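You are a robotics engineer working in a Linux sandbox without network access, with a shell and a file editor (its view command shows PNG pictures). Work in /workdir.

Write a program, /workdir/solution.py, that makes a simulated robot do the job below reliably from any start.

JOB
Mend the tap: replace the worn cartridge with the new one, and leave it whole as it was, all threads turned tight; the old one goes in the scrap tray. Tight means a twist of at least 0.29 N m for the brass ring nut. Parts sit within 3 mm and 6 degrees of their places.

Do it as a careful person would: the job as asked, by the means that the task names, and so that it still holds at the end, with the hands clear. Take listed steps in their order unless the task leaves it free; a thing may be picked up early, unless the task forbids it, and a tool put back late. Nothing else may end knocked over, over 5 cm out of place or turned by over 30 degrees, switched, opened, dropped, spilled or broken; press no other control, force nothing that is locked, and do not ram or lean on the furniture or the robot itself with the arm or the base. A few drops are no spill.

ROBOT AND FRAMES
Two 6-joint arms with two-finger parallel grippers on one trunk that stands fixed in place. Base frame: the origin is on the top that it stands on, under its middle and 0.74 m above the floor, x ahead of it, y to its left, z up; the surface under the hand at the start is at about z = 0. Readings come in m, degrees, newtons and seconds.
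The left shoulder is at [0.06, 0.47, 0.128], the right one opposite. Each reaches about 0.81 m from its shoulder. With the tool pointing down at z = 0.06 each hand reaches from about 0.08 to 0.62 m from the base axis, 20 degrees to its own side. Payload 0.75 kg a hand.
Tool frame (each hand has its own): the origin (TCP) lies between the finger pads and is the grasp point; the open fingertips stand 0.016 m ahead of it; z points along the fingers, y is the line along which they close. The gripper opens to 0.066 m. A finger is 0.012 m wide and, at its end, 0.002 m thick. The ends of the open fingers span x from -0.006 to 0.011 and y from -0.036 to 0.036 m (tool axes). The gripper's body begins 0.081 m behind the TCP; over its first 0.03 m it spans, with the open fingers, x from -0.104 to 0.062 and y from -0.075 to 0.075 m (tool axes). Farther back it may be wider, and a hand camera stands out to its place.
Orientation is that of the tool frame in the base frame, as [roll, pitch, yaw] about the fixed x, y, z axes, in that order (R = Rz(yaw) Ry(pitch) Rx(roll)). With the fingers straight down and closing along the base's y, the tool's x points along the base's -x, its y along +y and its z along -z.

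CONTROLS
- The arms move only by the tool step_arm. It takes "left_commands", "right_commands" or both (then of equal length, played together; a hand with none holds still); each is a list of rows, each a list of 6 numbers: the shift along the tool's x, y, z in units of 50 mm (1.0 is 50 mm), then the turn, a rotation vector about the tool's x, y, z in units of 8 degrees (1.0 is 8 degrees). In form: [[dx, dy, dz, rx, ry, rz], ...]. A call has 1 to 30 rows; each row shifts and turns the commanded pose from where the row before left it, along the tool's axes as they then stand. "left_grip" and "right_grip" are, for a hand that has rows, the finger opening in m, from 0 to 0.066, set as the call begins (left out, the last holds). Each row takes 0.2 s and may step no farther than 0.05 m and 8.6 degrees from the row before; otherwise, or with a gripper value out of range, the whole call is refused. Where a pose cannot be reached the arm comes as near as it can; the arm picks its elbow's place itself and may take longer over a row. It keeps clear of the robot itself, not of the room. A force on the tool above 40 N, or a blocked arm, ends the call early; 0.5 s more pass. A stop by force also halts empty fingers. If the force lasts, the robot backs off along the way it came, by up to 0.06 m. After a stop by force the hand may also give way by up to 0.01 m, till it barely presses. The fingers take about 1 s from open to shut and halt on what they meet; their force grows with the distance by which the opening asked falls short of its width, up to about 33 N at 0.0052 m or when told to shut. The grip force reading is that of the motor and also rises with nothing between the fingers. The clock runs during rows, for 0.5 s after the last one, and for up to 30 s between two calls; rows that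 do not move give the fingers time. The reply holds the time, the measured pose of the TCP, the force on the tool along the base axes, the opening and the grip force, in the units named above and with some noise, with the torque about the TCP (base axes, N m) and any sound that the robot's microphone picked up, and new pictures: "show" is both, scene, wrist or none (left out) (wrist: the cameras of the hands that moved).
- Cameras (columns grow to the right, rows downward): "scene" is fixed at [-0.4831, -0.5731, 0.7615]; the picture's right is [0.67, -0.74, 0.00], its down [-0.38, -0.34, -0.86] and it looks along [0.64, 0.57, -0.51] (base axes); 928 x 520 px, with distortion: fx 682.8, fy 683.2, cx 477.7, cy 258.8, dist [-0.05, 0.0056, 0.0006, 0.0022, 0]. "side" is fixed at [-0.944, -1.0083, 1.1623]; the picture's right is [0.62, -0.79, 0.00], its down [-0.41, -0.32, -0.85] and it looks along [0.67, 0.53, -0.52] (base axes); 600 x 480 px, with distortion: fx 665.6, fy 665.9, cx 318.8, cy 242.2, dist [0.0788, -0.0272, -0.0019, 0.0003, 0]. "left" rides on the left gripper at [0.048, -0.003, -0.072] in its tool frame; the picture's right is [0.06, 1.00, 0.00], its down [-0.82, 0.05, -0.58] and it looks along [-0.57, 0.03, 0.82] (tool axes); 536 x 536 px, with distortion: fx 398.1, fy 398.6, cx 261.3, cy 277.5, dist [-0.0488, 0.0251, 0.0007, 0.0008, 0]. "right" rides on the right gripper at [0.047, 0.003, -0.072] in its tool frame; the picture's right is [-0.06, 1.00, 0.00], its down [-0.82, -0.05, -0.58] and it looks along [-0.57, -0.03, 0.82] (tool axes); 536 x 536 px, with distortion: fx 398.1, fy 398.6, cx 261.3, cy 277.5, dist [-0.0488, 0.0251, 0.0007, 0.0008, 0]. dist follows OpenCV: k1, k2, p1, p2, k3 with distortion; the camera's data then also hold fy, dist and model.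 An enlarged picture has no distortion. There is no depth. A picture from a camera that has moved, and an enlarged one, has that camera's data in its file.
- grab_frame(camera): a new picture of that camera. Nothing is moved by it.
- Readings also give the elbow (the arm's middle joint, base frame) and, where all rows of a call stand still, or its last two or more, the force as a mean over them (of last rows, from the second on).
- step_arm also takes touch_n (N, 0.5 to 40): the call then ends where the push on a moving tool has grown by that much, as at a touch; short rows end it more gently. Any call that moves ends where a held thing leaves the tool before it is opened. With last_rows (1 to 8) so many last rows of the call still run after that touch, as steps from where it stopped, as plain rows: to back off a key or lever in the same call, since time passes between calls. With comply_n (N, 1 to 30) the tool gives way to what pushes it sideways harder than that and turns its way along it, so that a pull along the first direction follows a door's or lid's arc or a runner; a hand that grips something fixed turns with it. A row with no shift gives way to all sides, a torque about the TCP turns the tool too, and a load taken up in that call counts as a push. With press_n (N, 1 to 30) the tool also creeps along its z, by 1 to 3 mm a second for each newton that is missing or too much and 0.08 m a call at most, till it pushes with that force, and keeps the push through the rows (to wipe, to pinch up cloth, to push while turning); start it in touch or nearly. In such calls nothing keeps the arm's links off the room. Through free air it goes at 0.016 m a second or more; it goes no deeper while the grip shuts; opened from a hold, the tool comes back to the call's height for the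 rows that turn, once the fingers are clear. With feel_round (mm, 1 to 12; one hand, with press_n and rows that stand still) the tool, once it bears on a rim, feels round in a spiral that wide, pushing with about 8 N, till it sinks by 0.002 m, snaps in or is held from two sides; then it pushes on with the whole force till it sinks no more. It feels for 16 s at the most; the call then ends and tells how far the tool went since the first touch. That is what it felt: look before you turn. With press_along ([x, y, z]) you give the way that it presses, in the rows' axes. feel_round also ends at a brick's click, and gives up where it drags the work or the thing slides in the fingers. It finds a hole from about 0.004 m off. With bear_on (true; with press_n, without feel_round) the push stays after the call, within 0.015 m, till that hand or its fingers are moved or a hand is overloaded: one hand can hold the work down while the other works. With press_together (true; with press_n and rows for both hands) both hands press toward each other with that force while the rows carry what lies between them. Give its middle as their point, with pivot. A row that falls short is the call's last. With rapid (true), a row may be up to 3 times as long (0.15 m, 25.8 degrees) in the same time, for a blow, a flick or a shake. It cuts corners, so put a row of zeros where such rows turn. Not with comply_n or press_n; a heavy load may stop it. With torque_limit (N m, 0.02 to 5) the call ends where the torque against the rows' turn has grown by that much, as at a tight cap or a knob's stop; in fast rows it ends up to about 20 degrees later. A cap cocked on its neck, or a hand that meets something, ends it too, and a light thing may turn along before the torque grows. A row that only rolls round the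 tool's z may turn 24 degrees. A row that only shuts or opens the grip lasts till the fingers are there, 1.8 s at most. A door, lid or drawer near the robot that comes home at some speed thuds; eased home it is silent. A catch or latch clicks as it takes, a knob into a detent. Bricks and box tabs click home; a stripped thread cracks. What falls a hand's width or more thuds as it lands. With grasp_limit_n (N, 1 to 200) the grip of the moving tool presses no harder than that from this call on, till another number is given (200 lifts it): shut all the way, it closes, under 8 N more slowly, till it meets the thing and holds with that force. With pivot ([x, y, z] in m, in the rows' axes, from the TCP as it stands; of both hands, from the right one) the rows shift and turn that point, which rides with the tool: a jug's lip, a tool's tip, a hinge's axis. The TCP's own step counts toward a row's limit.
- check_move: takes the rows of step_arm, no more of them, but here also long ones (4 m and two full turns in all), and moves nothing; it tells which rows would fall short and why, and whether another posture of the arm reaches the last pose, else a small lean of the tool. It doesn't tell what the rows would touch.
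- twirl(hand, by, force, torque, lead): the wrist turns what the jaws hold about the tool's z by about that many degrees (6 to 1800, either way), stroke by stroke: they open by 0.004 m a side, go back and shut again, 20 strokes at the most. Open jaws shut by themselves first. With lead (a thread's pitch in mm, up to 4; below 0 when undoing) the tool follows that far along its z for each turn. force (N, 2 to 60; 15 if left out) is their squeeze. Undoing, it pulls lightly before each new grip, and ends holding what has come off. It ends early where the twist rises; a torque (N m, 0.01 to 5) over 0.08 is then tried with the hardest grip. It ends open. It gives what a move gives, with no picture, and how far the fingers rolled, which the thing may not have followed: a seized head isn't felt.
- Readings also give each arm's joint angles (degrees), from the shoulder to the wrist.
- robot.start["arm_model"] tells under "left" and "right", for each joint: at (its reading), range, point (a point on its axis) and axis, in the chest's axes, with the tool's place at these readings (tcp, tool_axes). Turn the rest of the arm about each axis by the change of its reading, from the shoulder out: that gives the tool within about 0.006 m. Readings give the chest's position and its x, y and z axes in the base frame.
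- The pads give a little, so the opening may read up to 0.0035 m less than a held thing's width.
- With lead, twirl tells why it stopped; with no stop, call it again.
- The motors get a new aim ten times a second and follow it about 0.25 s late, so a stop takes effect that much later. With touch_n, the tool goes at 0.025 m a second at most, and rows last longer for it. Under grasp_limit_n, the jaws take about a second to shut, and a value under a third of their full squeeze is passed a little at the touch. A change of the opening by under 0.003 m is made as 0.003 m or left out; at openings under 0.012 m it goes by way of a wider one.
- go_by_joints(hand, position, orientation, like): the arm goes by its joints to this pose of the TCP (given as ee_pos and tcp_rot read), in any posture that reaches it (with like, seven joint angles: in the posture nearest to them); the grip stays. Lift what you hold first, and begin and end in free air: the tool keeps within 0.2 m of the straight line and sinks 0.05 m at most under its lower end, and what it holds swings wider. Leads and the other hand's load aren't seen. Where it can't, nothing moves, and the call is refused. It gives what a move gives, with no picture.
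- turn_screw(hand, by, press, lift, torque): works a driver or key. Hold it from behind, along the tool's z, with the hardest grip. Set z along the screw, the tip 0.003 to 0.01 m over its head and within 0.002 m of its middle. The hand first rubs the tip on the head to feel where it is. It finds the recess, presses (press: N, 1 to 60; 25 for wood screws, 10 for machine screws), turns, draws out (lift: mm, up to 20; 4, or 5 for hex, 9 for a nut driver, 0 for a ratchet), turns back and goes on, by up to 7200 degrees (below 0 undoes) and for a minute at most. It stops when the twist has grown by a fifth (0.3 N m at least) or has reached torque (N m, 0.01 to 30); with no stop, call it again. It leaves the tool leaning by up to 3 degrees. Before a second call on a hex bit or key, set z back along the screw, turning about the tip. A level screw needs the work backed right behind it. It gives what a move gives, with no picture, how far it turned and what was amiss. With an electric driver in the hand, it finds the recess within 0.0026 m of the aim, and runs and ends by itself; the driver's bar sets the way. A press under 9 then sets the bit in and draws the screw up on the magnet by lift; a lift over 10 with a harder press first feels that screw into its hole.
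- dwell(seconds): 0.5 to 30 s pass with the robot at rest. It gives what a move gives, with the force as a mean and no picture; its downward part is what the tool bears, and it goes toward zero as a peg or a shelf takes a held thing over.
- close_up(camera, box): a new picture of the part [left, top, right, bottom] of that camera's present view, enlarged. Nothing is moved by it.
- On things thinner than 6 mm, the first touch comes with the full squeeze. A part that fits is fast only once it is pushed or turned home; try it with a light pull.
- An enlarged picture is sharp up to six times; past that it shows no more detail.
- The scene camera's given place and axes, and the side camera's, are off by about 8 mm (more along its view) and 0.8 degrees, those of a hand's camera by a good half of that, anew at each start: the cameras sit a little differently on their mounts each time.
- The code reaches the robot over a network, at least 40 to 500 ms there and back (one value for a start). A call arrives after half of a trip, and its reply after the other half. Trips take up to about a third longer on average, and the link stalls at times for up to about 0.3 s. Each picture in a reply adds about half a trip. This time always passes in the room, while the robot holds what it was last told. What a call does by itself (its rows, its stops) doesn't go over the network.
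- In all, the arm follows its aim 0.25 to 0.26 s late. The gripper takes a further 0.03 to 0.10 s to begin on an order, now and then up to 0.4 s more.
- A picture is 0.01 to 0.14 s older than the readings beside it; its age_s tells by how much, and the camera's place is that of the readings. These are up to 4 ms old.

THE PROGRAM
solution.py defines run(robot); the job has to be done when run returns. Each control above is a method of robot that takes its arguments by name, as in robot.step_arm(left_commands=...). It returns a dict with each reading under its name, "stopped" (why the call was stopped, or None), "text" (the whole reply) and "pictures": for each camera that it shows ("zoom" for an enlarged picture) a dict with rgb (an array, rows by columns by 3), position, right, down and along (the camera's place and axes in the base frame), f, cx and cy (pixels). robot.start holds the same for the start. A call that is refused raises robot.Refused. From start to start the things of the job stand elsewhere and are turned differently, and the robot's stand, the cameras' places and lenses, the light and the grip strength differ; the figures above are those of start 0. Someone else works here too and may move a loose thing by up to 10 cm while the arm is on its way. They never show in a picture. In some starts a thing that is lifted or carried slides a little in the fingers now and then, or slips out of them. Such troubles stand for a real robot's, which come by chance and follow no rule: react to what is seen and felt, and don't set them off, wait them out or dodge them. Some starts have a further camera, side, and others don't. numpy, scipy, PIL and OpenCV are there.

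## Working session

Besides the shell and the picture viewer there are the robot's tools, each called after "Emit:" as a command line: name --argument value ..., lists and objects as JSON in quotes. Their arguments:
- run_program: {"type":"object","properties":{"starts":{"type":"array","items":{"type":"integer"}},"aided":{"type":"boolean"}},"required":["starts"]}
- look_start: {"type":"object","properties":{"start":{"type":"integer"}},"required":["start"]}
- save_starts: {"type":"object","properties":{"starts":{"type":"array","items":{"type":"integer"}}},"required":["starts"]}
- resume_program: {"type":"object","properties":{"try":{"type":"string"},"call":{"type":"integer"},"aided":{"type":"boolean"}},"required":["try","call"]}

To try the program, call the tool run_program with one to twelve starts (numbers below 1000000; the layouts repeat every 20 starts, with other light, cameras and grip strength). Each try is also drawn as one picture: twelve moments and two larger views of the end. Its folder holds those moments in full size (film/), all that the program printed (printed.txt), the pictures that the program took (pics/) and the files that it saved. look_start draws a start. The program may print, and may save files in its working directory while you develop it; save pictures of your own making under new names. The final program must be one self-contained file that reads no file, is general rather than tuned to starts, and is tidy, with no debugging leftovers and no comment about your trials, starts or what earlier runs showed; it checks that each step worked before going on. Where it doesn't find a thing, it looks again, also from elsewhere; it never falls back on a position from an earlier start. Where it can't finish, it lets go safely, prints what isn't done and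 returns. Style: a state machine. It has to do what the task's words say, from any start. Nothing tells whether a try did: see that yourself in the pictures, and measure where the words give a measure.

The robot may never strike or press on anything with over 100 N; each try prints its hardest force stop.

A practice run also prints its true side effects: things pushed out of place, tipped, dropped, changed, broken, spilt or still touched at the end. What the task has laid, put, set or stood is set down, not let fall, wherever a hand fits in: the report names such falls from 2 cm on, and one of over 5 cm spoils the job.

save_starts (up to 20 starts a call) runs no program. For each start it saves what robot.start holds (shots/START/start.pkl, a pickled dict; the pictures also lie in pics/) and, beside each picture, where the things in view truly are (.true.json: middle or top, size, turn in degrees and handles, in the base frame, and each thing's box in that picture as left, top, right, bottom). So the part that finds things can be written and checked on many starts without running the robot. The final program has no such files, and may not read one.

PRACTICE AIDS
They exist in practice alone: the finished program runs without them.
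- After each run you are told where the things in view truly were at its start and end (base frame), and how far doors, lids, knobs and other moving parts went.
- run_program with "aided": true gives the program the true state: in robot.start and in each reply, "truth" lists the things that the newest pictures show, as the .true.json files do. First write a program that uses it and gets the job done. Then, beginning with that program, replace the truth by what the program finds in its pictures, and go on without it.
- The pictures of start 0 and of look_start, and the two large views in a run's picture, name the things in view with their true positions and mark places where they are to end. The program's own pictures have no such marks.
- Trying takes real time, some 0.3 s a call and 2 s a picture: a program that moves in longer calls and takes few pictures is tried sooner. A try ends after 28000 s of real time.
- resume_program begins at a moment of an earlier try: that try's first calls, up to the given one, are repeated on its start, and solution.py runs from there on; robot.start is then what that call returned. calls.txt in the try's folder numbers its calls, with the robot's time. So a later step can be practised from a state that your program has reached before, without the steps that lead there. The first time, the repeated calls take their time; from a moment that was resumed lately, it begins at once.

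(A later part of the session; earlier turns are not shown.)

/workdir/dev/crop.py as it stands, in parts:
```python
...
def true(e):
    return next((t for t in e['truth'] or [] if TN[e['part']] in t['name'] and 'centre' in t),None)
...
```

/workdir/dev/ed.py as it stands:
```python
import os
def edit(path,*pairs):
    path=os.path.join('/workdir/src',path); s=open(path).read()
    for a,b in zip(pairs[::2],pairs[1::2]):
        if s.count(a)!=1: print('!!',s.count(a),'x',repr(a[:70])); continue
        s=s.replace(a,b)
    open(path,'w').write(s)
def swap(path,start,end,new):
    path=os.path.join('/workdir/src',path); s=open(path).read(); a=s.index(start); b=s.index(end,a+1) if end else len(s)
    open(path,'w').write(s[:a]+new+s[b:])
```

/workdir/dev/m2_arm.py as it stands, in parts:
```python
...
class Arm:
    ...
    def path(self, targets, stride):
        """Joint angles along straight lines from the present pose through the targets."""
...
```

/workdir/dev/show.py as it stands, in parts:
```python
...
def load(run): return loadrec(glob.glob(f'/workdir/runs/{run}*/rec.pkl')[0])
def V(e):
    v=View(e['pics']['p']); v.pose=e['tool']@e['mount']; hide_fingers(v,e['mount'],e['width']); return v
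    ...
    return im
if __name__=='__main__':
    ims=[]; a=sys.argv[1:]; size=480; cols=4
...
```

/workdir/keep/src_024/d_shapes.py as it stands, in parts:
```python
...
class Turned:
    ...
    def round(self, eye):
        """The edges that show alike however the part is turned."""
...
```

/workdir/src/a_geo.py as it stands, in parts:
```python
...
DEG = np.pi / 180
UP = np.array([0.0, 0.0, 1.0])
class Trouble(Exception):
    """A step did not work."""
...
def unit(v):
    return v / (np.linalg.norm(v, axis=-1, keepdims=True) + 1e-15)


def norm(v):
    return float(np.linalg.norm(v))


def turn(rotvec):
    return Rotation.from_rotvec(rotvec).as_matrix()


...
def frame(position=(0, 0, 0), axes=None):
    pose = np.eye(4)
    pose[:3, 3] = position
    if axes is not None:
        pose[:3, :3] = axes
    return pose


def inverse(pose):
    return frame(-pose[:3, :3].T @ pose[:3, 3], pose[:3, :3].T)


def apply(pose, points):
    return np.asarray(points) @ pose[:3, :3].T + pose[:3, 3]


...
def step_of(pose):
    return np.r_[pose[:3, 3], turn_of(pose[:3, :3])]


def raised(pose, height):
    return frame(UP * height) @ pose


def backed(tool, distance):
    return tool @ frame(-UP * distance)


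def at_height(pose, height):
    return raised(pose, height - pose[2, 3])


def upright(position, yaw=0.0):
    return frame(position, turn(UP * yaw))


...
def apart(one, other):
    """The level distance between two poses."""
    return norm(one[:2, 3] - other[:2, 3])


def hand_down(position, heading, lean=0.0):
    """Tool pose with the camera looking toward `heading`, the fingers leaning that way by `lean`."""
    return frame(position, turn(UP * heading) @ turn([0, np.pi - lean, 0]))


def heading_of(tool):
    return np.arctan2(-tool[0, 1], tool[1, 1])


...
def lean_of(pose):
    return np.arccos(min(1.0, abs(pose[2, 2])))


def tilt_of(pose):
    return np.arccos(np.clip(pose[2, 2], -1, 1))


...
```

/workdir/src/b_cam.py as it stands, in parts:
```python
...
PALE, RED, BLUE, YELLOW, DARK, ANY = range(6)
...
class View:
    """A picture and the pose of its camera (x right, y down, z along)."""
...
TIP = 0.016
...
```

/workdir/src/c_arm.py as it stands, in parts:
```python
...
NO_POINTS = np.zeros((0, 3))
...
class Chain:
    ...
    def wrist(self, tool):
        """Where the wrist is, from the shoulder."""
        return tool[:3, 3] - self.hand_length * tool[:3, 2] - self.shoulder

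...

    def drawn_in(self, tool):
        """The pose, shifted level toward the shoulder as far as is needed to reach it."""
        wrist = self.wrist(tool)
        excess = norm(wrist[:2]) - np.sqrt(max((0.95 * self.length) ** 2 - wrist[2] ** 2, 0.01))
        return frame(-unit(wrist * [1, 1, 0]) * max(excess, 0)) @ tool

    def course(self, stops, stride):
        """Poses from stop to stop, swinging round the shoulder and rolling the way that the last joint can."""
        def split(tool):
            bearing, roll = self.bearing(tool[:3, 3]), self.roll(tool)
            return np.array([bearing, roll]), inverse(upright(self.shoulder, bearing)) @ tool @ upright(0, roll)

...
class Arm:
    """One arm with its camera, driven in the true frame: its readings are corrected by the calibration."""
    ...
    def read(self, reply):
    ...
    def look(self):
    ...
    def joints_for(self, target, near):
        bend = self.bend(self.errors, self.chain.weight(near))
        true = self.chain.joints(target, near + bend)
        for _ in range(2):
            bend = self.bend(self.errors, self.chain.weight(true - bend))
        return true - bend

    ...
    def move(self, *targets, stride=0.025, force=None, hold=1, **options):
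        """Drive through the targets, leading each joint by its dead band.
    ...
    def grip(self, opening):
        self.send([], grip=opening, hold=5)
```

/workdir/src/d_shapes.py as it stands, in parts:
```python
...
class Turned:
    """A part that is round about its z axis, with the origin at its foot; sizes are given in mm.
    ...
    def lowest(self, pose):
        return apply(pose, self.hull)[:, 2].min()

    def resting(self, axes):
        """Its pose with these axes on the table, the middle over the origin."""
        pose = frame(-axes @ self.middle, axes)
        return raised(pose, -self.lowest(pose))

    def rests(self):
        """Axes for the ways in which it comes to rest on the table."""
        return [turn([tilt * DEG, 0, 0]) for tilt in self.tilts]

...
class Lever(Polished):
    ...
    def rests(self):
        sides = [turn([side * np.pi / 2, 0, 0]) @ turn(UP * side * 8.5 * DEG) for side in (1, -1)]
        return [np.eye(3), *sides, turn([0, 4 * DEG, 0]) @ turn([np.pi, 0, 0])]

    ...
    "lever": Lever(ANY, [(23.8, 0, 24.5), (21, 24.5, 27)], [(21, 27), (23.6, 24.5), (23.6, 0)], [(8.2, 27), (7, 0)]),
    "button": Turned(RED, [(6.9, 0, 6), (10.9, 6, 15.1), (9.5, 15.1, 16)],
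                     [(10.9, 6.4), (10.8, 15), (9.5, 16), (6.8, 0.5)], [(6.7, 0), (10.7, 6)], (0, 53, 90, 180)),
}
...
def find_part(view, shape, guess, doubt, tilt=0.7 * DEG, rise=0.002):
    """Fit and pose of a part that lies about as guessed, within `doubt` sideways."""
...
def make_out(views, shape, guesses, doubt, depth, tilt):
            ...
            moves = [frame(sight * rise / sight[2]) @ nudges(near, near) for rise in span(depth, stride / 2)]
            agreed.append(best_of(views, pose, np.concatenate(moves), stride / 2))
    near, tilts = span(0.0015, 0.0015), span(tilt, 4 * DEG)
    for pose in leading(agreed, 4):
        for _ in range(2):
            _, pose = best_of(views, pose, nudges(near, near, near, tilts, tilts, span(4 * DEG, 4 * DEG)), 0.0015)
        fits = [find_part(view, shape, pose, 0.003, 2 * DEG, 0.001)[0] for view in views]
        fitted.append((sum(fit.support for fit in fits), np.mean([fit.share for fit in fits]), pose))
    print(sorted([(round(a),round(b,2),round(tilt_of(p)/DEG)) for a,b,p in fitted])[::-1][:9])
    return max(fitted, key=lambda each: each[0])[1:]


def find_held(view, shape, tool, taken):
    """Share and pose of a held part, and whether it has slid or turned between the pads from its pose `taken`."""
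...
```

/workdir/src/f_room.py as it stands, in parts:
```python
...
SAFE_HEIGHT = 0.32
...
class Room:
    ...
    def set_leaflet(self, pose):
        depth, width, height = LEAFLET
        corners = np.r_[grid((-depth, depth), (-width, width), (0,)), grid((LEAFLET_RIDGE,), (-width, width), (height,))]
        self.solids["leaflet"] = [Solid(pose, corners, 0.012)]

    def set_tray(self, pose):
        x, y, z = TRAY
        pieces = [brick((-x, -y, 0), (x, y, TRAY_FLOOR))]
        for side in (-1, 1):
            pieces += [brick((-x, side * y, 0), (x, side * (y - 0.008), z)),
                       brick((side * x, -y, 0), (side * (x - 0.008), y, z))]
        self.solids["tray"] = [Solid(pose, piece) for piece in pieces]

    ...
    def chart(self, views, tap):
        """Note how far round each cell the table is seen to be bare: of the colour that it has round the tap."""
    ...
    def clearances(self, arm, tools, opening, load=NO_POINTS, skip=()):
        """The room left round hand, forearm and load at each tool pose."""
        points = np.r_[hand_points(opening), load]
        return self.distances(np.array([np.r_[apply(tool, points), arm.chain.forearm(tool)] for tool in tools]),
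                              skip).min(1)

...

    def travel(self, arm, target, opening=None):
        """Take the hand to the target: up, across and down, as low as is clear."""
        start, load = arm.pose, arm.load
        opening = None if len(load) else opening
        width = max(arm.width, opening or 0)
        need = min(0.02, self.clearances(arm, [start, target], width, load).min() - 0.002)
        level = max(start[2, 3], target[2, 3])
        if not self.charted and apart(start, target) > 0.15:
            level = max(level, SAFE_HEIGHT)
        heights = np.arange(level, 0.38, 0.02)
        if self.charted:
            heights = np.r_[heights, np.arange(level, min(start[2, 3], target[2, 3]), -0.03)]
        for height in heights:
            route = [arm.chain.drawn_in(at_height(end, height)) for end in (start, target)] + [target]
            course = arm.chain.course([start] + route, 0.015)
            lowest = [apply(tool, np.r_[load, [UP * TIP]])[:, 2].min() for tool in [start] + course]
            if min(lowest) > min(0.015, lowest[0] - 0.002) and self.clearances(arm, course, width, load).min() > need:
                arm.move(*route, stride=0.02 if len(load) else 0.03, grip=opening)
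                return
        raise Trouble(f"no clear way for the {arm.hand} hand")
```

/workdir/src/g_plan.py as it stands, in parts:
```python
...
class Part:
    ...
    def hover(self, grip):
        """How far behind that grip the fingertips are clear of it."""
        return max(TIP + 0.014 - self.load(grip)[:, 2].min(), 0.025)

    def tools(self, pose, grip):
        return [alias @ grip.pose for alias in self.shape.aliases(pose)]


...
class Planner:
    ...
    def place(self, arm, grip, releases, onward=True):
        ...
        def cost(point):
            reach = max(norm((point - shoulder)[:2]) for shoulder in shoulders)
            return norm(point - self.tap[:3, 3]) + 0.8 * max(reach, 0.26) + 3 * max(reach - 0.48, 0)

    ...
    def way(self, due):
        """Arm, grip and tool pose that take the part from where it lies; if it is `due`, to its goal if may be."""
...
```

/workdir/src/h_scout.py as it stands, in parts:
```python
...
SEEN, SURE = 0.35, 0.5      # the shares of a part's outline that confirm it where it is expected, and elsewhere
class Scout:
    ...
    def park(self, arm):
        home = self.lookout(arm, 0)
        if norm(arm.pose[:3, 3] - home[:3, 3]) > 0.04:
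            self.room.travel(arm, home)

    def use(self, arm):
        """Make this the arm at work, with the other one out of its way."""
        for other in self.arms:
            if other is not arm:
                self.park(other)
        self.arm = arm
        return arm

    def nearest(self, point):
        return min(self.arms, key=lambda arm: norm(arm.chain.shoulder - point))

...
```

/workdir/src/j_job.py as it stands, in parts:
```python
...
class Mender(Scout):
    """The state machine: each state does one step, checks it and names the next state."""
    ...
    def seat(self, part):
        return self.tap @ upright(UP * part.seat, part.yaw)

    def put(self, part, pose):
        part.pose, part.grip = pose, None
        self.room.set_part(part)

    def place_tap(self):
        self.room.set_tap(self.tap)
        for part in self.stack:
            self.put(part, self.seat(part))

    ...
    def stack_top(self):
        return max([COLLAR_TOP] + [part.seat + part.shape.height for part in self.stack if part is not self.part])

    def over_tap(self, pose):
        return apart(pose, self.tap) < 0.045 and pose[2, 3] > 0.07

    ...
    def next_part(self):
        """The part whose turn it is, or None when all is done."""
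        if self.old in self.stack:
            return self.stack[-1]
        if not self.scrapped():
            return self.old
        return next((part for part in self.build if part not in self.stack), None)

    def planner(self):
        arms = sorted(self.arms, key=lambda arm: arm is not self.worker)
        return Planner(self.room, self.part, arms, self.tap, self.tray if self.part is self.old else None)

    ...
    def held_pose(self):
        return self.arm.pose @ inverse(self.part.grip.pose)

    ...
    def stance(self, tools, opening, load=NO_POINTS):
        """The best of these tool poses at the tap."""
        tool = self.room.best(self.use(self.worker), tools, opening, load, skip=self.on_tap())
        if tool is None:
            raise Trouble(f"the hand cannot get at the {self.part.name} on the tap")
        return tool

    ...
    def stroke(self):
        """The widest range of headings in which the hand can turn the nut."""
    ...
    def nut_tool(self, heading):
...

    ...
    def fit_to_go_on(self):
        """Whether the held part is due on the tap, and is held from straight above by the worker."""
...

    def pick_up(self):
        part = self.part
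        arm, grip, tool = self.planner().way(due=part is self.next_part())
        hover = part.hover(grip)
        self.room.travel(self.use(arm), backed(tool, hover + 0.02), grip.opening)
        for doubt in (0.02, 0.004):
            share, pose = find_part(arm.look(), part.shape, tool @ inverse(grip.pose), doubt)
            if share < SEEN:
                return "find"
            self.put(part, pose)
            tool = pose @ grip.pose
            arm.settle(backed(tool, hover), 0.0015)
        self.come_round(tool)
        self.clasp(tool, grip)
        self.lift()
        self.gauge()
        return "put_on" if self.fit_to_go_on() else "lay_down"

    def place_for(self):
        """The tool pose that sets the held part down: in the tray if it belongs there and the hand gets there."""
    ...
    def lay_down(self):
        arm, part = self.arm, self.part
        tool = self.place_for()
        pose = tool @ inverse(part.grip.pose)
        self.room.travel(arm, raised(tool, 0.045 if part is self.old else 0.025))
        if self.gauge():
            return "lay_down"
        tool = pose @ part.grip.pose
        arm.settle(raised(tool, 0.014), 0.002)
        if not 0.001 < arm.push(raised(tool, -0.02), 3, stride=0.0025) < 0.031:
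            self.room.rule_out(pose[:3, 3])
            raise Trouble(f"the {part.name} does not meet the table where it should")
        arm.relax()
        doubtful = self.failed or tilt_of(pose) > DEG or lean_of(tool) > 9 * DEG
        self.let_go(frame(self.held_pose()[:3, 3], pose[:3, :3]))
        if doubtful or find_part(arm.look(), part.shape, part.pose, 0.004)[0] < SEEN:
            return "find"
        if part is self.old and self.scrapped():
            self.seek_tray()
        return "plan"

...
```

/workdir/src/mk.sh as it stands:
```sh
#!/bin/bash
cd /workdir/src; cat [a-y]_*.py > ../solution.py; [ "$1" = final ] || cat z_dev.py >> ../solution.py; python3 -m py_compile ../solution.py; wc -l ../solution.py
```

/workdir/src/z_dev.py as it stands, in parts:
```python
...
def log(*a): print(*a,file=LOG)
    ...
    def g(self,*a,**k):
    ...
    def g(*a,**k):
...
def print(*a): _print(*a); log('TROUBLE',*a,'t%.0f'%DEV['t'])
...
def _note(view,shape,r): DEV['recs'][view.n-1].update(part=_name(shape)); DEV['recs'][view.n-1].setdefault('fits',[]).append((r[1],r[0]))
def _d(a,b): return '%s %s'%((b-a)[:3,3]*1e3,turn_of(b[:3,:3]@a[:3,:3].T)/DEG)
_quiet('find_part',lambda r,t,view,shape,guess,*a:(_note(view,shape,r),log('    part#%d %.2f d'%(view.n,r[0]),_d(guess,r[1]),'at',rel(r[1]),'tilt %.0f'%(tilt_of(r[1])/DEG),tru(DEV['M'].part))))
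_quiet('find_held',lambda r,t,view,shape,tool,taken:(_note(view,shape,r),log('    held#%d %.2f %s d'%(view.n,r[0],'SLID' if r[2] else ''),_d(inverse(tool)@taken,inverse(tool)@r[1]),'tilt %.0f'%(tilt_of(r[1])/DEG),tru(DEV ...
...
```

```bash
cd /workdir/dev; PYTHONPATH=/workdir/dev python3 - <<'E'
from ed import *
edit('d_shapes.py',"    print(sorted([(round(a),round(b,2),round(tilt_of(p)/DEG)) for a,b,p in fitted])[::-1][:9])\n","")
edit('j_job.py','''            share, pose = find_part(arm.look(), part.shape, tool @ inverse(grip.pose), doubt)
            if share < SEEN:''','''            fit, pose = find_part(arm.look(), part.shape, tool @ inverse(grip.pose), doubt)
            if fit.share < SEEN:''',
"part.pose, 0.004)[0] < SEEN","part.pose, 0.004)[0].share < SEEN")
edit('z_dev.py',"(_note(view,shape,r),log('    part#%d %.2f d'%(view.n,r[0])","(_note(view,shape,(r[0].share,r[1])),log('    part#%d %.2f d'%(view.n,r[0].share)")
E
python3 theld.py button,'white ring' 023_start10 023_start13 023_start9 023_start12 023_start5 023_start14 2>&1 | cut -c1-190; cat mem.py | head -20; cat tg.py | head -60; ls ../shots ../shots/0 ../runs/023_start10
```

```text
023_start13 85 pick_up button 1.00 False [-2.  -0.  -4.1 -0.  -0.6  0.1] err [ 0.4  0.  -1.5] tilt 1 0
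023_start13 86 put_on button 0.98 False [-1.7  0.  -3.6  0.  -0.3 -0.1] err [ 2.1 -0.3 -1.2] tilt 0 0
023_start13 87 put_on button 1.00 False [-1.7  0.  -3.5  0.  -0.2 -0.1] err [ 1.9  0.  -1.8] tilt 0 0
023_start13 88 put_on button 1.00 False [-1.7  0.  -3.5  0.  -0.1 -0.1] err [ 2.2 -0.3 -1.4] tilt 0 0
023_start12 77 pick_up button 1.00 False [-2.1 -0.1 -3.6 -0.  -0.4  0.1] err [ 4.4 -5.6 -1.1] tilt 1 0
023_start12 78 put_on button 1.00 False [-1.8 -0.  -3.2  0.  -0.2 -0. ] err [ 3.7 -7.9 -0.9] tilt 1 0
023_start12 79 put_on button 1.00 False [-1.8 -0.1 -3.1 -0.  -0.1  0.1] err [ 3.6 -7.2 -1.4] tilt 1 0
023_start5 77 pick_up button 0.98 False [-1.1 -0.2 -3.2 -0.  -0.7  0.4] err [ 4.1 -4.8 -0.1] tilt 1 0
023_start14 77 pick_up button 1.00 False [-0.8 -0.  -3.3 -0.  -0.4  0. ] err [ 0.6 -1.2 -0.5] tilt 0 0
023_start14 78 put_on button 1.00 False [-0.5  0.  -3.   0.  -0.3 -0.1] err [ 0.3 -1.8 -1.3] tilt 1 1
button 28 share 0.99 min 0.94 slid 0 cpu 0.2 d [-1.6 -0.  -2.6] [0.6 0.1 1. ] err [ 3.1 -3.6 -1.1]
white ring 22 share 0.69 min 0.59 slid 0 cpu 0.2 d [-0.1 -0.  -0.5] [1.  0.  0.8] err [ 2.2 -2.7  0. ]
import pickle,resource,time
rss=lambda:resource.getrusage(resource.RUSAGE_SELF).ru_maxrss//1024
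for f in ('a_geo','b_cam','c_arm','d_shapes'): exec(open(f'/workdir/src/{f}.py').read())
print('import',rss())
st=pickle.load(open('/workdir/shots/0/start.pkl','rb'))
v=View(st['pictures']['left']); t=time.time()
a=Arm(type('R',(),dict(start=st)),'left'); v.pose=a.mount
print(find_mount(v,np.eye(4),0.066)[:3,3],rss(),time.time()-t); t=time.time()
vs=[View(st['pictures'][c]) for c in ('scene','left','right','side')*2]
print(find_leaflet(vs)[1],rss(),time.time()-t); t=time.time()
print(find_tray(vs[0],upright([0.29,-0.18,0]),0.12)[0],rss(),time.time()-t); t=time.time()
print(find_part(vs[1],SHAPES['new cartridge'],upright([0.29,0.3,0]),0.13).share,rss(),time.time()-t)
# offline gauge over recorded runs
import sys,glob,time
sys.path.insert(0,'/workdir/dev')
from tl import loadrec
for f in sorted(glob.glob('/workdir/src/[a-y]_*.py')): exec(open(f).read())
np.set_printoptions(precision=1, suppress=True, linewidth=200)
TN={'worn cartridge':'worn cartridge','new cartridge':'new cartridge','ring nut':'brass ring nut','white ring':'white','dome':'chrome dome','lever':'tap lever','button':'red index button'}
def V(e):
    v=View(e['pics']['p']); v.pose=e['tool']@e['mount']; hide_fingers(v,e['mount'],e['width']); return v
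for run in sys.argv[1:]:
    st=__import__('pickle').load(open('/workdir/shots/0/start.pkl','rb')); M=Mender(type('R',(),dict(start=st)))
    parts={p.name:p for p in M.build+[M.old]}
    for e in loadrec(glob.glob(f'/workdir/runs/{run}*/rec.pkl')[0]):
        if e['grip'] is None or e['part'] is None or not e.get('fits'): continue
        p=M.part=parts[e['part']]; p.grip=p.taken=e['grip']; M.arm=type('A',(),dict(look=lambda:V(e),pose=e['tool'],width=e['width']))
        F=[]; o=Fit.__init__
        def g(s,*a,**k): o(s,*a,**k); F.append(s)
        Fit.__init__=g; t=time.time()
        try: M.gauge(); r='slid' if p.taken is not e['grip'] else ''
        except Trouble: r='TROUBLE'
        Fit.__init__=o
        T=[t for t in e['truth'] if TN[p.name] in t['name'] and 'centre' in t]
        print(e['n'],p.name[:8],r,*['| %.2f %s tilt %.1f'%(f.share,step_of(e['grip']@inverse(e['tool'])@f.pose)*[1e3,1e3,1e3,57,57,57],lean_of(f.pose)/DEG) for f in F],'true',T and T[0]['tilt'],'%.1fs'%(time.time()-t))
../runs/023_start10:
calls.txt
film
film.png
log.txt
pics
printed.txt
rec.pkl
room.pkl
solution.py

../shots:
0
1
10
11
12
13
14
15
16
17
18
19
2
3
4
5
6
7
8
9

../shots/0:
pics
start.pkl
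```

```bash
cd /workdir/dev; cat > /tmp/c8.py <<'E'
import sys,time
sys.path.insert(0,'/workdir/dev')
from crop import *
D=[]
for run in '023_start11 023_start10 023_start13 023_start9 023_start12 023_start5 023_start14 021_start2 021_start3 021_start1'.split():
    for e in load(run):
        if e['part']=='button' and e['grip'] is not None and abs(e['width']-.0203)<.003 and e['state'] in('take_off','lay_down'): D.append((V(e),e['tool']))
G=hand_down(UP*.0255,np.pi)
for lo,hi,t,h in ((10.9,10.8,15,6.4),(10.7,10.8,15,6.6),(10.7,10.7,15,6.6),(10.6,10.7,15,6.6),(10.8,10.8,15,7),(10.7,10.7,15.2,7),(10.8,10.6,15,6.6),(10.6,10.6,15,6.6)):
    S=Turned(RED,[(6.9,0,6),(max(lo,hi),6,t+.1),(9.5,t+.1,16)],[(lo,h),(hi,t),(9.5,16),(6.8,.5)],[(6.7,0),(10.5,6)])
    r=[]
    for v,T in D:
        s,P,sl=find_held(v,S,T,T@inverse(G)); r.append([s,*step_of(inverse(T@inverse(G))@P)[:3]*1e3])
    print(lo,hi,t,h,np.round(np.mean(r,0),2),np.round(np.std(r,0),2))
E
python3 /tmp/c8.py
```

```text
10.9 10.8 15 6.4 [ 0.87 -1.52  0.04 -0.61] [0.06 1.22 0.09 1.12]
10.7 10.8 15 6.6 [ 0.98 -0.74  0.   -0.59] [0.02 0.81 0.06 0.46]
10.7 10.7 15 6.6 [ 0.92 -0.6   0.01 -0.24] [0.04 0.8  0.06 0.46]
10.6 10.7 15 6.6 [ 0.93 -0.47  0.01 -0.02] [0.04 0.8  0.06 0.47]
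10.8 10.8 15 7 [ 0.99 -0.74  0.01 -0.57] [0.02 0.81 0.06 0.47]
10.7 10.7 15.2 7 [ 0.99 -0.6   0.01 -0.38] [0.01 0.8  0.06 0.46]
10.8 10.6 15 6.6 [ 0.98 -0.6   0.02 -0.08] [0.02 0.8  0.06 0.47]
10.6 10.6 15 6.6 [ 0.84 -0.33  0.02  0.34] [0.02 0.79 0.06 0.47]
```

```bash
cd /workdir/dev; PYTHONPATH=/workdir/dev python3 - <<'E'
from ed import *
edit('d_shapes.py','''[(6.9, 0, 6), (10.9, 6, 15.1), (9.5, 15.1, 16)],
                     [(10.9, 6.4), (10.8, 15), (9.5, 16), (6.8, 0.5)], [(6.7, 0), (10.7, 6)], (0, 53, 90, 180)),''',
'''[(6.9, 0, 6), (10.7, 6, 15.3), (9.5, 15.3, 16)],
                     [(10.7, 7), (10.7, 15.2), (9.5, 16), (6.8, 0.5)], [(6.7, 0), (10.5, 6)], (0, 53, 90, 180)),''')
E
python3 theld.py button 023_start10 023_start13 023_start9 023_start12 023_start5 023_start14 2>&1 | cut -c1-190;python3 tloc.py button 024_start20 024_start22 024_start31 024_start34 024_start21; python3 - <<'E'
import pickle
r=pickle.load(open('/workdir/runs/023_start10/room.pkl','rb')); print(r.keys(), r['cells'].shape)
import json,glob
for f in sorted(glob.glob('/workdir/shots/10/pics/*.true.json'))[:1]: print(f,open(f).read()[:1500])
E
```

```text
button 28 share 0.98 min 0.94 slid 0 cpu 0.2 d [-0.9  0.  -1.7] [0.5 0.1 0.9] err [ 2.7 -2.9 -0.1]
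024_start20 button share 0.89 err [ 6.8 -9.   0.6] tilt 53 true 53 3s
024_start22 button share 0.81 err [-2.7 -2.  -0.3] tilt 90 true 90 3s
024_start31 button share 0.84 err [-9.  -0.3 -2. ] tilt 180 true 180 3s
 (0.44)
024_start34 button share 0.45 err [ 0.3 -1.6 -1. ] tilt 55 true 53 10s
024_start21 button share 0.81 err [-3.9 -1.5  0.7] tilt 11 true 0 4s
dict_keys(['cells', 'free', 'solids']) (16100, 3)
/workdir/shots/10/pics/000_left.true.json {"time_s": 0.0, "things": [{"name": "new cartridge", "centre": [0.101, -0.023, 0.038], "size": [0.035, 0.035, 0.075], "yaw": 1.0, "tilt": 0, "foot_top_z": [0.0, 0.075]}, {"name": "chrome dome", "centre": [0.07, 0.15, 0.12], "size": [0.055, 0.055, 0.039], "yaw": -90.0, "tilt": 0, "foot_top_z": [0.1, 0.139]}, {"name": "tap lever", "centre": [0.033, 0.15, 0.157], "size": [0.048, 0.121, 0.034], "yaw": -90.0, "tilt": 0, "foot_top_z": [0.14, 0.174]}, {"name": "red index button", "centre": [0.07, 0.15, 0.168], "size": [0.022, 0.022, 0.016], "yaw": -90.0, "tilt": 0, "foot_top_z": [0.16, 0.176]}, {"name": "scrap tray", "top": [0.119, -0.186, 0.004], "size": [0.124, 0.104], "yaw": -54.0}, {"name": "tap leaflet", "centre": [0.29, 0.335, 0.133], "size": [0.42, 0.193, 0.265], "yaw": -101.0, "tilt": 0, "foot_top_z": [0.0, 0.265], "box": [-18, -1, 541, 254]}]}
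```

```bash
cd /workdir/dev; cat > tplan.py <<'E'
# offline planner test: tplan.py nominal|fall layouts...
import sys,glob,time,pickle,json
for f in sorted(glob.glob('/workdir/src/[a-y]_*.py')): exec(open(f).read())
np.set_printoptions(precision=0, suppress=True, linewidth=200)
def truth(k):
    T={}
    for f in glob.glob(f'/workdir/shots/{k}/pics/*.true.json'):
        for t in json.load(open(f))['things']: T[t['name']]=t
    return T
def fake_move(arm,*targets,grip=None,**k):
    for p in arm.chain.course([arm.pose,*targets],0.04): arm.q=arm.joints_for(p,arm.q)
    assert norm(step_of(inverse(arm.pose)@targets[-1]))<1e-3,'IK'
    lim=arm.chain.limits
    if ((arm.q<lim[:,0])|(arm.q>lim[:,1])).any(): print('   LIMIT',arm.q/DEG)
    if grip is not None: arm.width=grip
Arm.move=fake_move
def setup(k):
    st=pickle.load(open(f'/workdir/shots/{k}/start.pkl','rb')); M=Mender(type('R',(),dict(start=st))); T=truth(k)
    tap=upright(np.r_[T['chrome dome']['centre'][:2],0],(T['chrome dome']['yaw']+90)*DEG)
    M.survey=type('S',(),dict(tap=tap)); M.place_tap()
    L=T['tap leaflet']; M.room.set_leaflet(upright(np.r_[L['centre'][:2],0],(L['yaw']+90)*DEG))
    t=T['scrap tray']; M.tray=upright(np.r_[t['top'][:2],0],t['yaw']*DEG); M.room.set_tray(M.tray)
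    V=[View(p) for p in st['pictures'].values()]
    M.room.chart(V,tap); M.put(M.new,upright(np.r_[T['new cartridge']['centre'][:2],0]))
    M.worker=M.nearest(tap[:3,3]+[0,1e-4,0]); M.arm=M.worker
    for a in M.arms: M.park(a)
    M.seek_tray=lambda:None
    return M
def hold(M,tool,grip):
    p=M.part; fake_move(M.arm,tool); p.grip=p.taken=grip; M.arm.load=p.load(grip); M.arm.width=grip.width; M.room.solids.pop(p.name,None)
    foot=p.shape.lowest(M.held_pose()); rise=M.stack_top()+.014-foot if M.over_tap(M.held_pose()) else .03
    if p in M.stack: M.stack.remove(p)
    fake_move(M.arm,M.arm.chain.drawn_in(raised(tool,rise)))
def lay(M):
    p,arm=M.part,M.arm; tool=M.place_for(); pose=tool@inverse(p.grip.pose)
    M.room.travel(arm,raised(tool,0.045 if p is M.old else .025)); fake_move(arm,tool); g=p.grip; arm.width=g.opening; arm.load=NO_POINTS
    t=tilt_of(pose); rest=min(p.shape.rests(),key=lambda a:abs(tilt_of(a)-t)+(0.5 if tilt_of(a)>t+.02 else 0))
    if abs(tilt_of(rest)-t)>DEG:
        ax=unit(np.cross(UP,pose[:3,2])); A=turn(ax*(tilt_of(rest)-t))@pose[:3,:3]
        pose=frame(apply(pose,p.shape.middle)*[1,1,0])@p.shape.resting(A)
    M.put(p,pose); fake_move(arm,backed(tool,p.hover(g)))
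    return '>%s%s t%.0f l%.0f'%(arm.hand[0],pose[:2,3]*100,t/DEG,lean_of(tool)/DEG)
def pick(M):
    p=M.part; arm,grip,tool=M.planner().way(due=p is M.next_part())
    M.room.travel(M.use(arm),backed(tool,p.hover(grip)+.02),grip.opening); hold(M,tool,grip)
    return '<%s l%.0f'%(arm.hand[0],lean_of(tool)/DEG)
def step(M):
    p=M.part=M.next_part()
    if p in M.stack:
        if p is M.nut: lo,hi=M.stroke(); tool=M.nut_tool(hi); M.use(M.worker); s='stroke%.0f '%((hi-lo)/DEG)
        else: tool=M.stance(p.tools(p.pose,p.straight),p.straight.opening); s=''
        M.room.travel(M.arm,at_height(tool,max(M.stack_top()+TIP+.014,tool[2,3]+p.hover(p.straight))),p.straight.opening); hold(M,tool,p.straight)
        return s+lay(M)
    s=pick(M)
    if not M.fit_to_go_on(): return s+lay(M)
    tool=M.stance(p.tools(M.seat(p),p.grip),p.grip.opening,M.arm.load); seat=tool@inverse(p.grip.pose)
    M.room.travel(M.arm,at_height(seat,M.stack_top()+.014)@p.grip.pose); fake_move(M.arm,tool); M.stack.append(p); M.arm.load=NO_POINTS; M.put(p,M.seat(p)); fake_move(M.arm,backed(tool,p.hover(p.straight)))
    return s+'ON'
if __name__=='__main__':
  for k in map(int,sys.argv[2:]):
    t0=time.time(); M=setup(k); out=[]
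    try:
        while M.next_part() and len(out)<24: p=M.next_part(); out.append(p.name[:4]+':'+step(M))
    except Trouble as e: out.append('TROUBLE %s'%e)
    print(k,M.worker.hand,'%.0fs'%(time.time()-t0),' '.join(x.replace(' t0 l0','').replace(' l0','') for x in out),flush=True)
E
python3 tplan.py nominal 0 8 10 2>&1 | tail -20
```

```text
Traceback (most recent call last):
  File "/workdir/dev/tplan.py", line 61, in <module>
    t0=time.time(); M=setup(k); out=[]
                      ~~~~~^^^
  File "/workdir/dev/tplan.py", line 22, in setup
    t=T['scrap tray']; M.tray=upright(np.r_[t['top'][:2],0],t['yaw']*DEG); M.room.set_tray(M.tray)
                                            ~^^^^^^^
KeyError: 'top'
```

```bash
cd /workdir/dev; python3 - <<'E'
import json,glob
for f in sorted(glob.glob('/workdir/shots/0/pics/*scene.true.json')):
    for t in json.load(open(f))['things']: print(t)
E
```

```text
{'name': 'new cartridge', 'centre': [0.138, 0.089, 0.038], 'size': [0.035, 0.035, 0.075], 'yaw': 42.0, 'tilt': 0, 'foot_top_z': [0.0, 0.075], 'box': [414, 339, 436, 382]}
{'name': 'chrome dome', 'centre': [0.27, 0.15, 0.12], 'size': [0.055, 0.055, 0.039], 'yaw': -90.0, 'tilt': 0, 'foot_top_z': [0.1, 0.139], 'box': [436, 263, 467, 291]}
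{'name': 'tap lever', 'centre': [0.233, 0.15, 0.157], 'size': [0.048, 0.121, 0.034], 'yaw': -90.0, 'tilt': 0, 'foot_top_z': [0.14, 0.174], 'box': [407, 246, 464, 273]}
{'name': 'red index button', 'centre': [0.27, 0.15, 0.168], 'size': [0.022, 0.022, 0.016], 'yaw': -90.0, 'tilt': 0, 'foot_top_z': [0.16, 0.176], 'box': [444, 243, 457, 254]}
{'name': 'scrap tray', 'top': [0.293, -0.181, 0.004], 'size': [0.124, 0.104], 'yaw': -101.0}
{'name': 'tap leaflet', 'centre': [0.479, 0.342, 0.133], 'size': [0.42, 0.193, 0.265], 'yaw': -95.0, 'tilt': 0, 'foot_top_z': [0.0, 0.265], 'box': [363, 120, 553, 308]}
{'name': 'scrap tray', 'centre': [0.293, -0.181, 0.015], 'size': [0.13, 0.11, 0.03], 'yaw': -101.0, 'tilt': 0, 'foot_top_z': [0.0, 0.03], 'box': [560, 357, 664, 436]}
```

```bash
cd /workdir/dev; sed -i "s/for t in json.load(open(f))\['things'\]: T\[t\['name'\]\]=t/for t in json.load(open(f))['things']: T.setdefault(t['name'],{}).update(t)/" tplan.py; python3 tplan.py nominal 0 8 10 2>&1 | tail -20
```

```text
0 left 4s butt:>l[20. 26.] leve:>l[26. 33.] dome:>l[13. 27.] whit:>l[ 6. 21.] ring:stroke220 >l[30. 40.] worn:>l[16. -0.] worn:<r>r[ 29. -18.] new :<lON ring:<lON whit:<lON dome:<lON leve:<lON butt:<lON
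8 left 6s butt:>l[16. 13.] leve:>l[12. 24.] dome:>l[ 9. 16.] whit:>l[22. 25.] ring:stroke220 >l[ 3. 22.] worn:>l[ 11. -11.] t6 l6 worn:<r>r[ 34. -11.] new :<lON ring:<lON whit:<lON dome:<lON leve:<lON butt:<lON
10 left 2s butt:>l[ 7. 28.] leve:>l[-5. 29.] dome:>l[-14.  30.] TROUBLE no clear way for the left hand
```

```bash
cd /workdir/dev; python3 tplan.py nominal 1 2 3 4 5 6 7 9 11 12 13 14 15 16 17 18 19 2>&1 | sed 's/:<lON//g' | tail -20; cat > /tmp/d1.py <<'E'
import sys; sys.argv=['x']
exec(open('/workdir/dev/tplan.py').read().split("if __name__")[0])
M=setup(10)
for i in range(3): step(M)
import traceback
try: step(M)
except Trouble: 
    tb=sys.exc_info()[2]
    while tb.tb_next: tb=tb.tb_next
    L=tb.tb_frame.f_locals; print(L['start'][:3,3]*1e3,L['target'][:3,3]*1e3,heading_of(L['start'])/DEG,heading_of(L['target'])/DEG,L['need']*1e3); print(traceback.format_exc()[-600:])
    arm=L['arm']; 
    for h in (0.18,0.25,0.32):
        route=[arm.chain.drawn_in(at_height(e,h)) for e in (L['start'],L['target'])]+[L['target']]
        c=arm.chain.course([L['start']]+route,0.015); print(h,M.room.clearances(arm,c,L['width'],L['load'])*1e3)
E
python3 /tmp/d1.py
```

```text
1 left 4s butt:>l[26. 21.] leve:>l[18. 25.] dome:>l[27. 28.] whit:>l[35. 29.] ring:stroke220 >l[30. 36.] worn:>l[17. -0.] worn:<r>r[ 17. -12.] new  ring whit dome leve butt
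2 left 6s butt:>l[21. 16.] leve:>l[17. 27.] dome:>l[14. 19.] whit:>l[25. 30.] ring:stroke220 >l[ 6. 22.] worn:>l[14. -2.] worn:<r>r[ 16. -15.] new :<r>r[14. -2.] new  ring whit dome leve butt
3 left 10s butt:>l[21. 16.] leve:>l[17. 27.] dome:>l[14. 19.] whit:>l[31. 17.] ring:stroke220 >l[26. 28.] worn:>l[9. 8.] t6 l6 worn:<r>r[ 14. -13.] new :<l l12>l[ 6. 21.] t0 l12 new  ring whit dome leve butt
4 left 6s butt:>l[26. 21.] leve:>l[18. 25.] dome:>l[27. 28.] whit:>l[ 9. 22.] ring:stroke220 >l[30. 36.] worn:>l[14. -0.] worn:<r>r[ 21. -12.] new :<l l12>l[34. 24.] t0 l12 new  ring whit dome leve butt
5 left 4s butt:>l[20. 26.] leve:>l[ 4. 23.] dome:>l[27. 28.] whit:>l[26. 36.] ring:stroke220 >l[ 9. 30.] worn:>l[16. -0.] worn:<r>r[34. -9.] new  ring whit dome leve butt
6 left 4s butt:>l[20. 26.] leve:>l[26. 33.] dome:>l[13. 27.] whit:>l[ 6. 21.] ring:stroke220 >l[22. 40.] worn:>l[16. -0.] worn:<r>r[ 20. -18.] new  ring whit dome leve butt
7 left 4s butt:>l[20. 26.] leve:>l[11. 27.] dome:>l[32. 28.] whit:>l[21. 33.] ring:stroke220 >l[27. 38.] worn:>l[16. -0.] worn:<r>r[ 12. -16.] new  ring whit dome leve butt
9 left 4s butt:>l[20. 26.] leve:>l[24. 35.] dome:>l[15. 31.] whit:>l[ 1. 22.] ring:stroke220 >l[28. 42.] worn:>l[16. -0.] worn:<r>r[ 12. -13.] new  ring whit dome leve butt
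11 left 4s butt:>l[20. 26.] leve:>l[11. 27.] dome:>l[27. 34.] whit:>l[34. 27.] ring:stroke220 >l[39. 19.] worn:>l[16. -0.] worn:<r>r[ 18. -15.] new  ring whit dome leve butt
Traceback (most recent call last):
  File "/workdir/dev/tplan.py", line 61, in <module>
    t0=time.time(); M=setup(k); out=[]
                      ~~~~~^^^
  File "/workdir/dev/tplan.py", line 22, in setup
    t=T['scrap tray']; M.tray=upright(np.r_[t['top'][:2],0],t['yaw']*DEG); M.room.set_tray(M.tray)
      ~^^^^^^^^^^^^^^
KeyError: 'scrap tray'
[ 70. 150. 189.] [-160.  180.   43.] -90.00000000247603 -150.00000000000003 13.260161863715615
Traceback (most recent call last):
  File "/tmp/d1.py", line 6, in <module>
    try: step(M)
         ~~~~^^^
  File "<string>", line 53, in step
  File "<string>", line 36, in lay
  File "<string>", line 159, in travel
Trouble: no clear way for the left hand

0.18 [15.  5.  5. 11. 14. 12.  8.  1. -1.  2.  7. 13. 19. 27. 36. 47. 60. 66. 66. 66. 66. 66. 54. 42. 40. 38. 31. 31.]
0.25 [26. 38. 51. 63. 75. 75. 59. 41. 30. 18. 17. 12.  5.  2.  7. 13. 19. 27. 36. 47. 60. 66. 66. 66. 66. 66. 66. 66. 66. 66. 59. 46. 41. 39. 31. 31.]
0.32 [ 29.  43.  58.  72.  87. 101. 108. 113. 118.  99.  81.  63.  46.  35.  24.  23.  17.  10.   8.  13.  19.  27.  36.  47.  60.  66.  66.  66.  66.  66.  66.  66.  66.  66.  66.  66.  66.  66.  66.
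  59.  45.  41.  39.  31.  31.]
```

```bash
cd /workdir/dev; PYTHONPATH=/workdir/dev python3 - <<'E'
from ed import *
swap('f_room.py','    def travel(self, arm, target',None,'''    def routes(self, chain, start, target):
        """Ways up, across and down: the low ones first, then the high ones, then those drawn in toward the shoulder."""
        level = max(start[2, 3], target[2, 3])
        if not self.charted and apart(start, target) > 0.15:
            level = max(level, SAFE_HEIGHT)
        heights = np.arange(level, 0.38, 0.02)
        if self.charted:
            heights = np.r_[heights, np.arange(level, min(start[2, 3], target[2, 3]), -0.03)]
        for stretch in (0.95, 0.65, 0.5):
            for height in heights:
                ends = [at_height(end, height) for end in (start, target)]
                inner = [chain.drawn_in(end, stretch) for end in ends] if stretch < 0.9 else []
                yield [chain.drawn_in(ends[0]), *inner, chain.drawn_in(ends[1]), target]

    def travel(self, arm, target, opening=None):
        """Take the hand to the target by the first way that is clear."""
        start, load = arm.pose, arm.load
        opening = None if len(load) else opening
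        width = max(arm.width, opening or 0)
        need = min(0.02, self.clearances(arm, [start, target], width, load).min() - 0.002)
        for need in (need, min(need, 0.006) - 0.002):
            for route in self.routes(arm.chain, start, target):
                course = arm.chain.course([start] + route, 0.015)
                lowest = [apply(tool, np.r_[load, [UP * TIP]])[:, 2].min() for tool in [start] + course]
                if min(lowest) > min(0.015, lowest[0] - 0.002) and self.clearances(arm, course, width, load).min() > need:
                    arm.move(*route, stride=0.02 if len(load) else 0.03, grip=opening)
                    return
        raise Trouble(f"no clear way for the {arm.hand} hand")


''')
edit('c_arm.py','''    def drawn_in(self, tool):
        """The pose, shifted level toward the shoulder as far as is needed to reach it."""''','''    def drawn_in(self, tool, stretch=0.95):
        """The pose, shifted level toward the shoulder until the arm is stretched no more than that."""''',
"np.sqrt(max((0.95 * self.length) ** 2 - wrist[2] ** 2, 0.01))","np.sqrt(max((stretch * self.length) ** 2 - wrist[2] ** 2, 0.04))")
edit('g_plan.py',"return norm(point - self.tap[:3, 3]) + 0.8 * max(reach, 0.26) + 3 * max(reach - 0.48, 0)",
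"return norm(point - self.tap[:3, 3]) + 0.8 * max(reach, 0.26) + 3 * max(reach - 0.48, 0.04 - point[0], 0)")
edit('../dev/tplan.py',"t=T['scrap tray'];","t=T.get('scrap tray',dict(top=[0.2,-0.25],yaw=0));")
E
python3 tplan.py nominal 10 12 13 14 15 16 17 18 19 2>&1 | sed 's/:<lON//g' | tail -20
```

```text
10 left 7s butt:>l[ 7. 28.] leve:>l[20.  1.] dome:>l[ 0. 28.] whit:>l[17. 62.] ring:stroke220 >l[23. 67.] worn:>l[17. -6.] worn:<r>r[ 12. -19.] new  ring whit dome leve butt
12 left 4s butt:>l[20. 26.] leve:>l[25. 33.] dome:>l[13. 27.] whit:>l[ 6. 21.] ring:stroke220 >l[31. 39.] worn:>l[16. -0.] worn:<r>r[ 20. -25.] new  ring whit dome leve butt
13 left 9s butt:>l[21. 16.] leve:>l[17. 27.] dome:>l[14. 19.] whit:>l[31. 17.] ring:stroke220 >l[26. 28.] worn:>l[9. 8.] t6 l6 worn:<r>r[ 16. -14.] new :<l l12>l[ 8. 14.] t0 l12 new  ring whit dome leve butt
14 left 4s butt:>l[16. 21.] leve:>l[21. 29.] dome:>l[ 9. 22.] whit:>l[11. 30.] ring:stroke220 >l[25. 36.] worn:>l[13. -2.] worn:<r>r[  6. -15.] new  ring whit dome leve butt
15 left 6s butt:>l[26. 21.] leve:>l[18. 25.] dome:>l[27. 28.] whit:>l[ 9. 22.] ring:stroke220 >l[22. 35.] worn:>l[17. -0.] worn:<r>r[ 31. -13.] new :<l l6>l[29. 38.] t0 l6 new  ring whit dome leve butt
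16 left 8s butt:>l[13. 26.] leve:>l[-3. 32.] dome:>l[ 6. 28.] whit:>l[22. 59.] ring:stroke220 >l[20. 67.] worn:>l[16.  0.] worn:<r>r[ 12. -14.] new  ring whit dome leve butt
17 left 5s butt:>l[26. 21.] leve:>l[18. 25.] dome:>l[27. 28.] whit:>l[35. 24.] ring:stroke220 >l[30. 36.] worn:>l[13.  6.] worn:<r>r[18. -8.] new  ring whit dome leve butt
18 left 4s butt:>l[22. 18.] leve:>l[ 8. 23.] dome:>l[26. 24.] whit:>l[15. 27.] ring:stroke220 >l[31. 17.] worn:>l[33.  0.] worn:<r>r[ 18. -26.] new  ring whit dome leve butt
19 left 4s butt:>l[26. 21.] leve:>l[18. 25.] dome:>l[27. 28.] whit:>l[35. 24.] ring:stroke220 >l[30. 36.] worn:>l[17. -0.] worn:<r>r[ 38. -16.] new  ring whit dome leve butt
```

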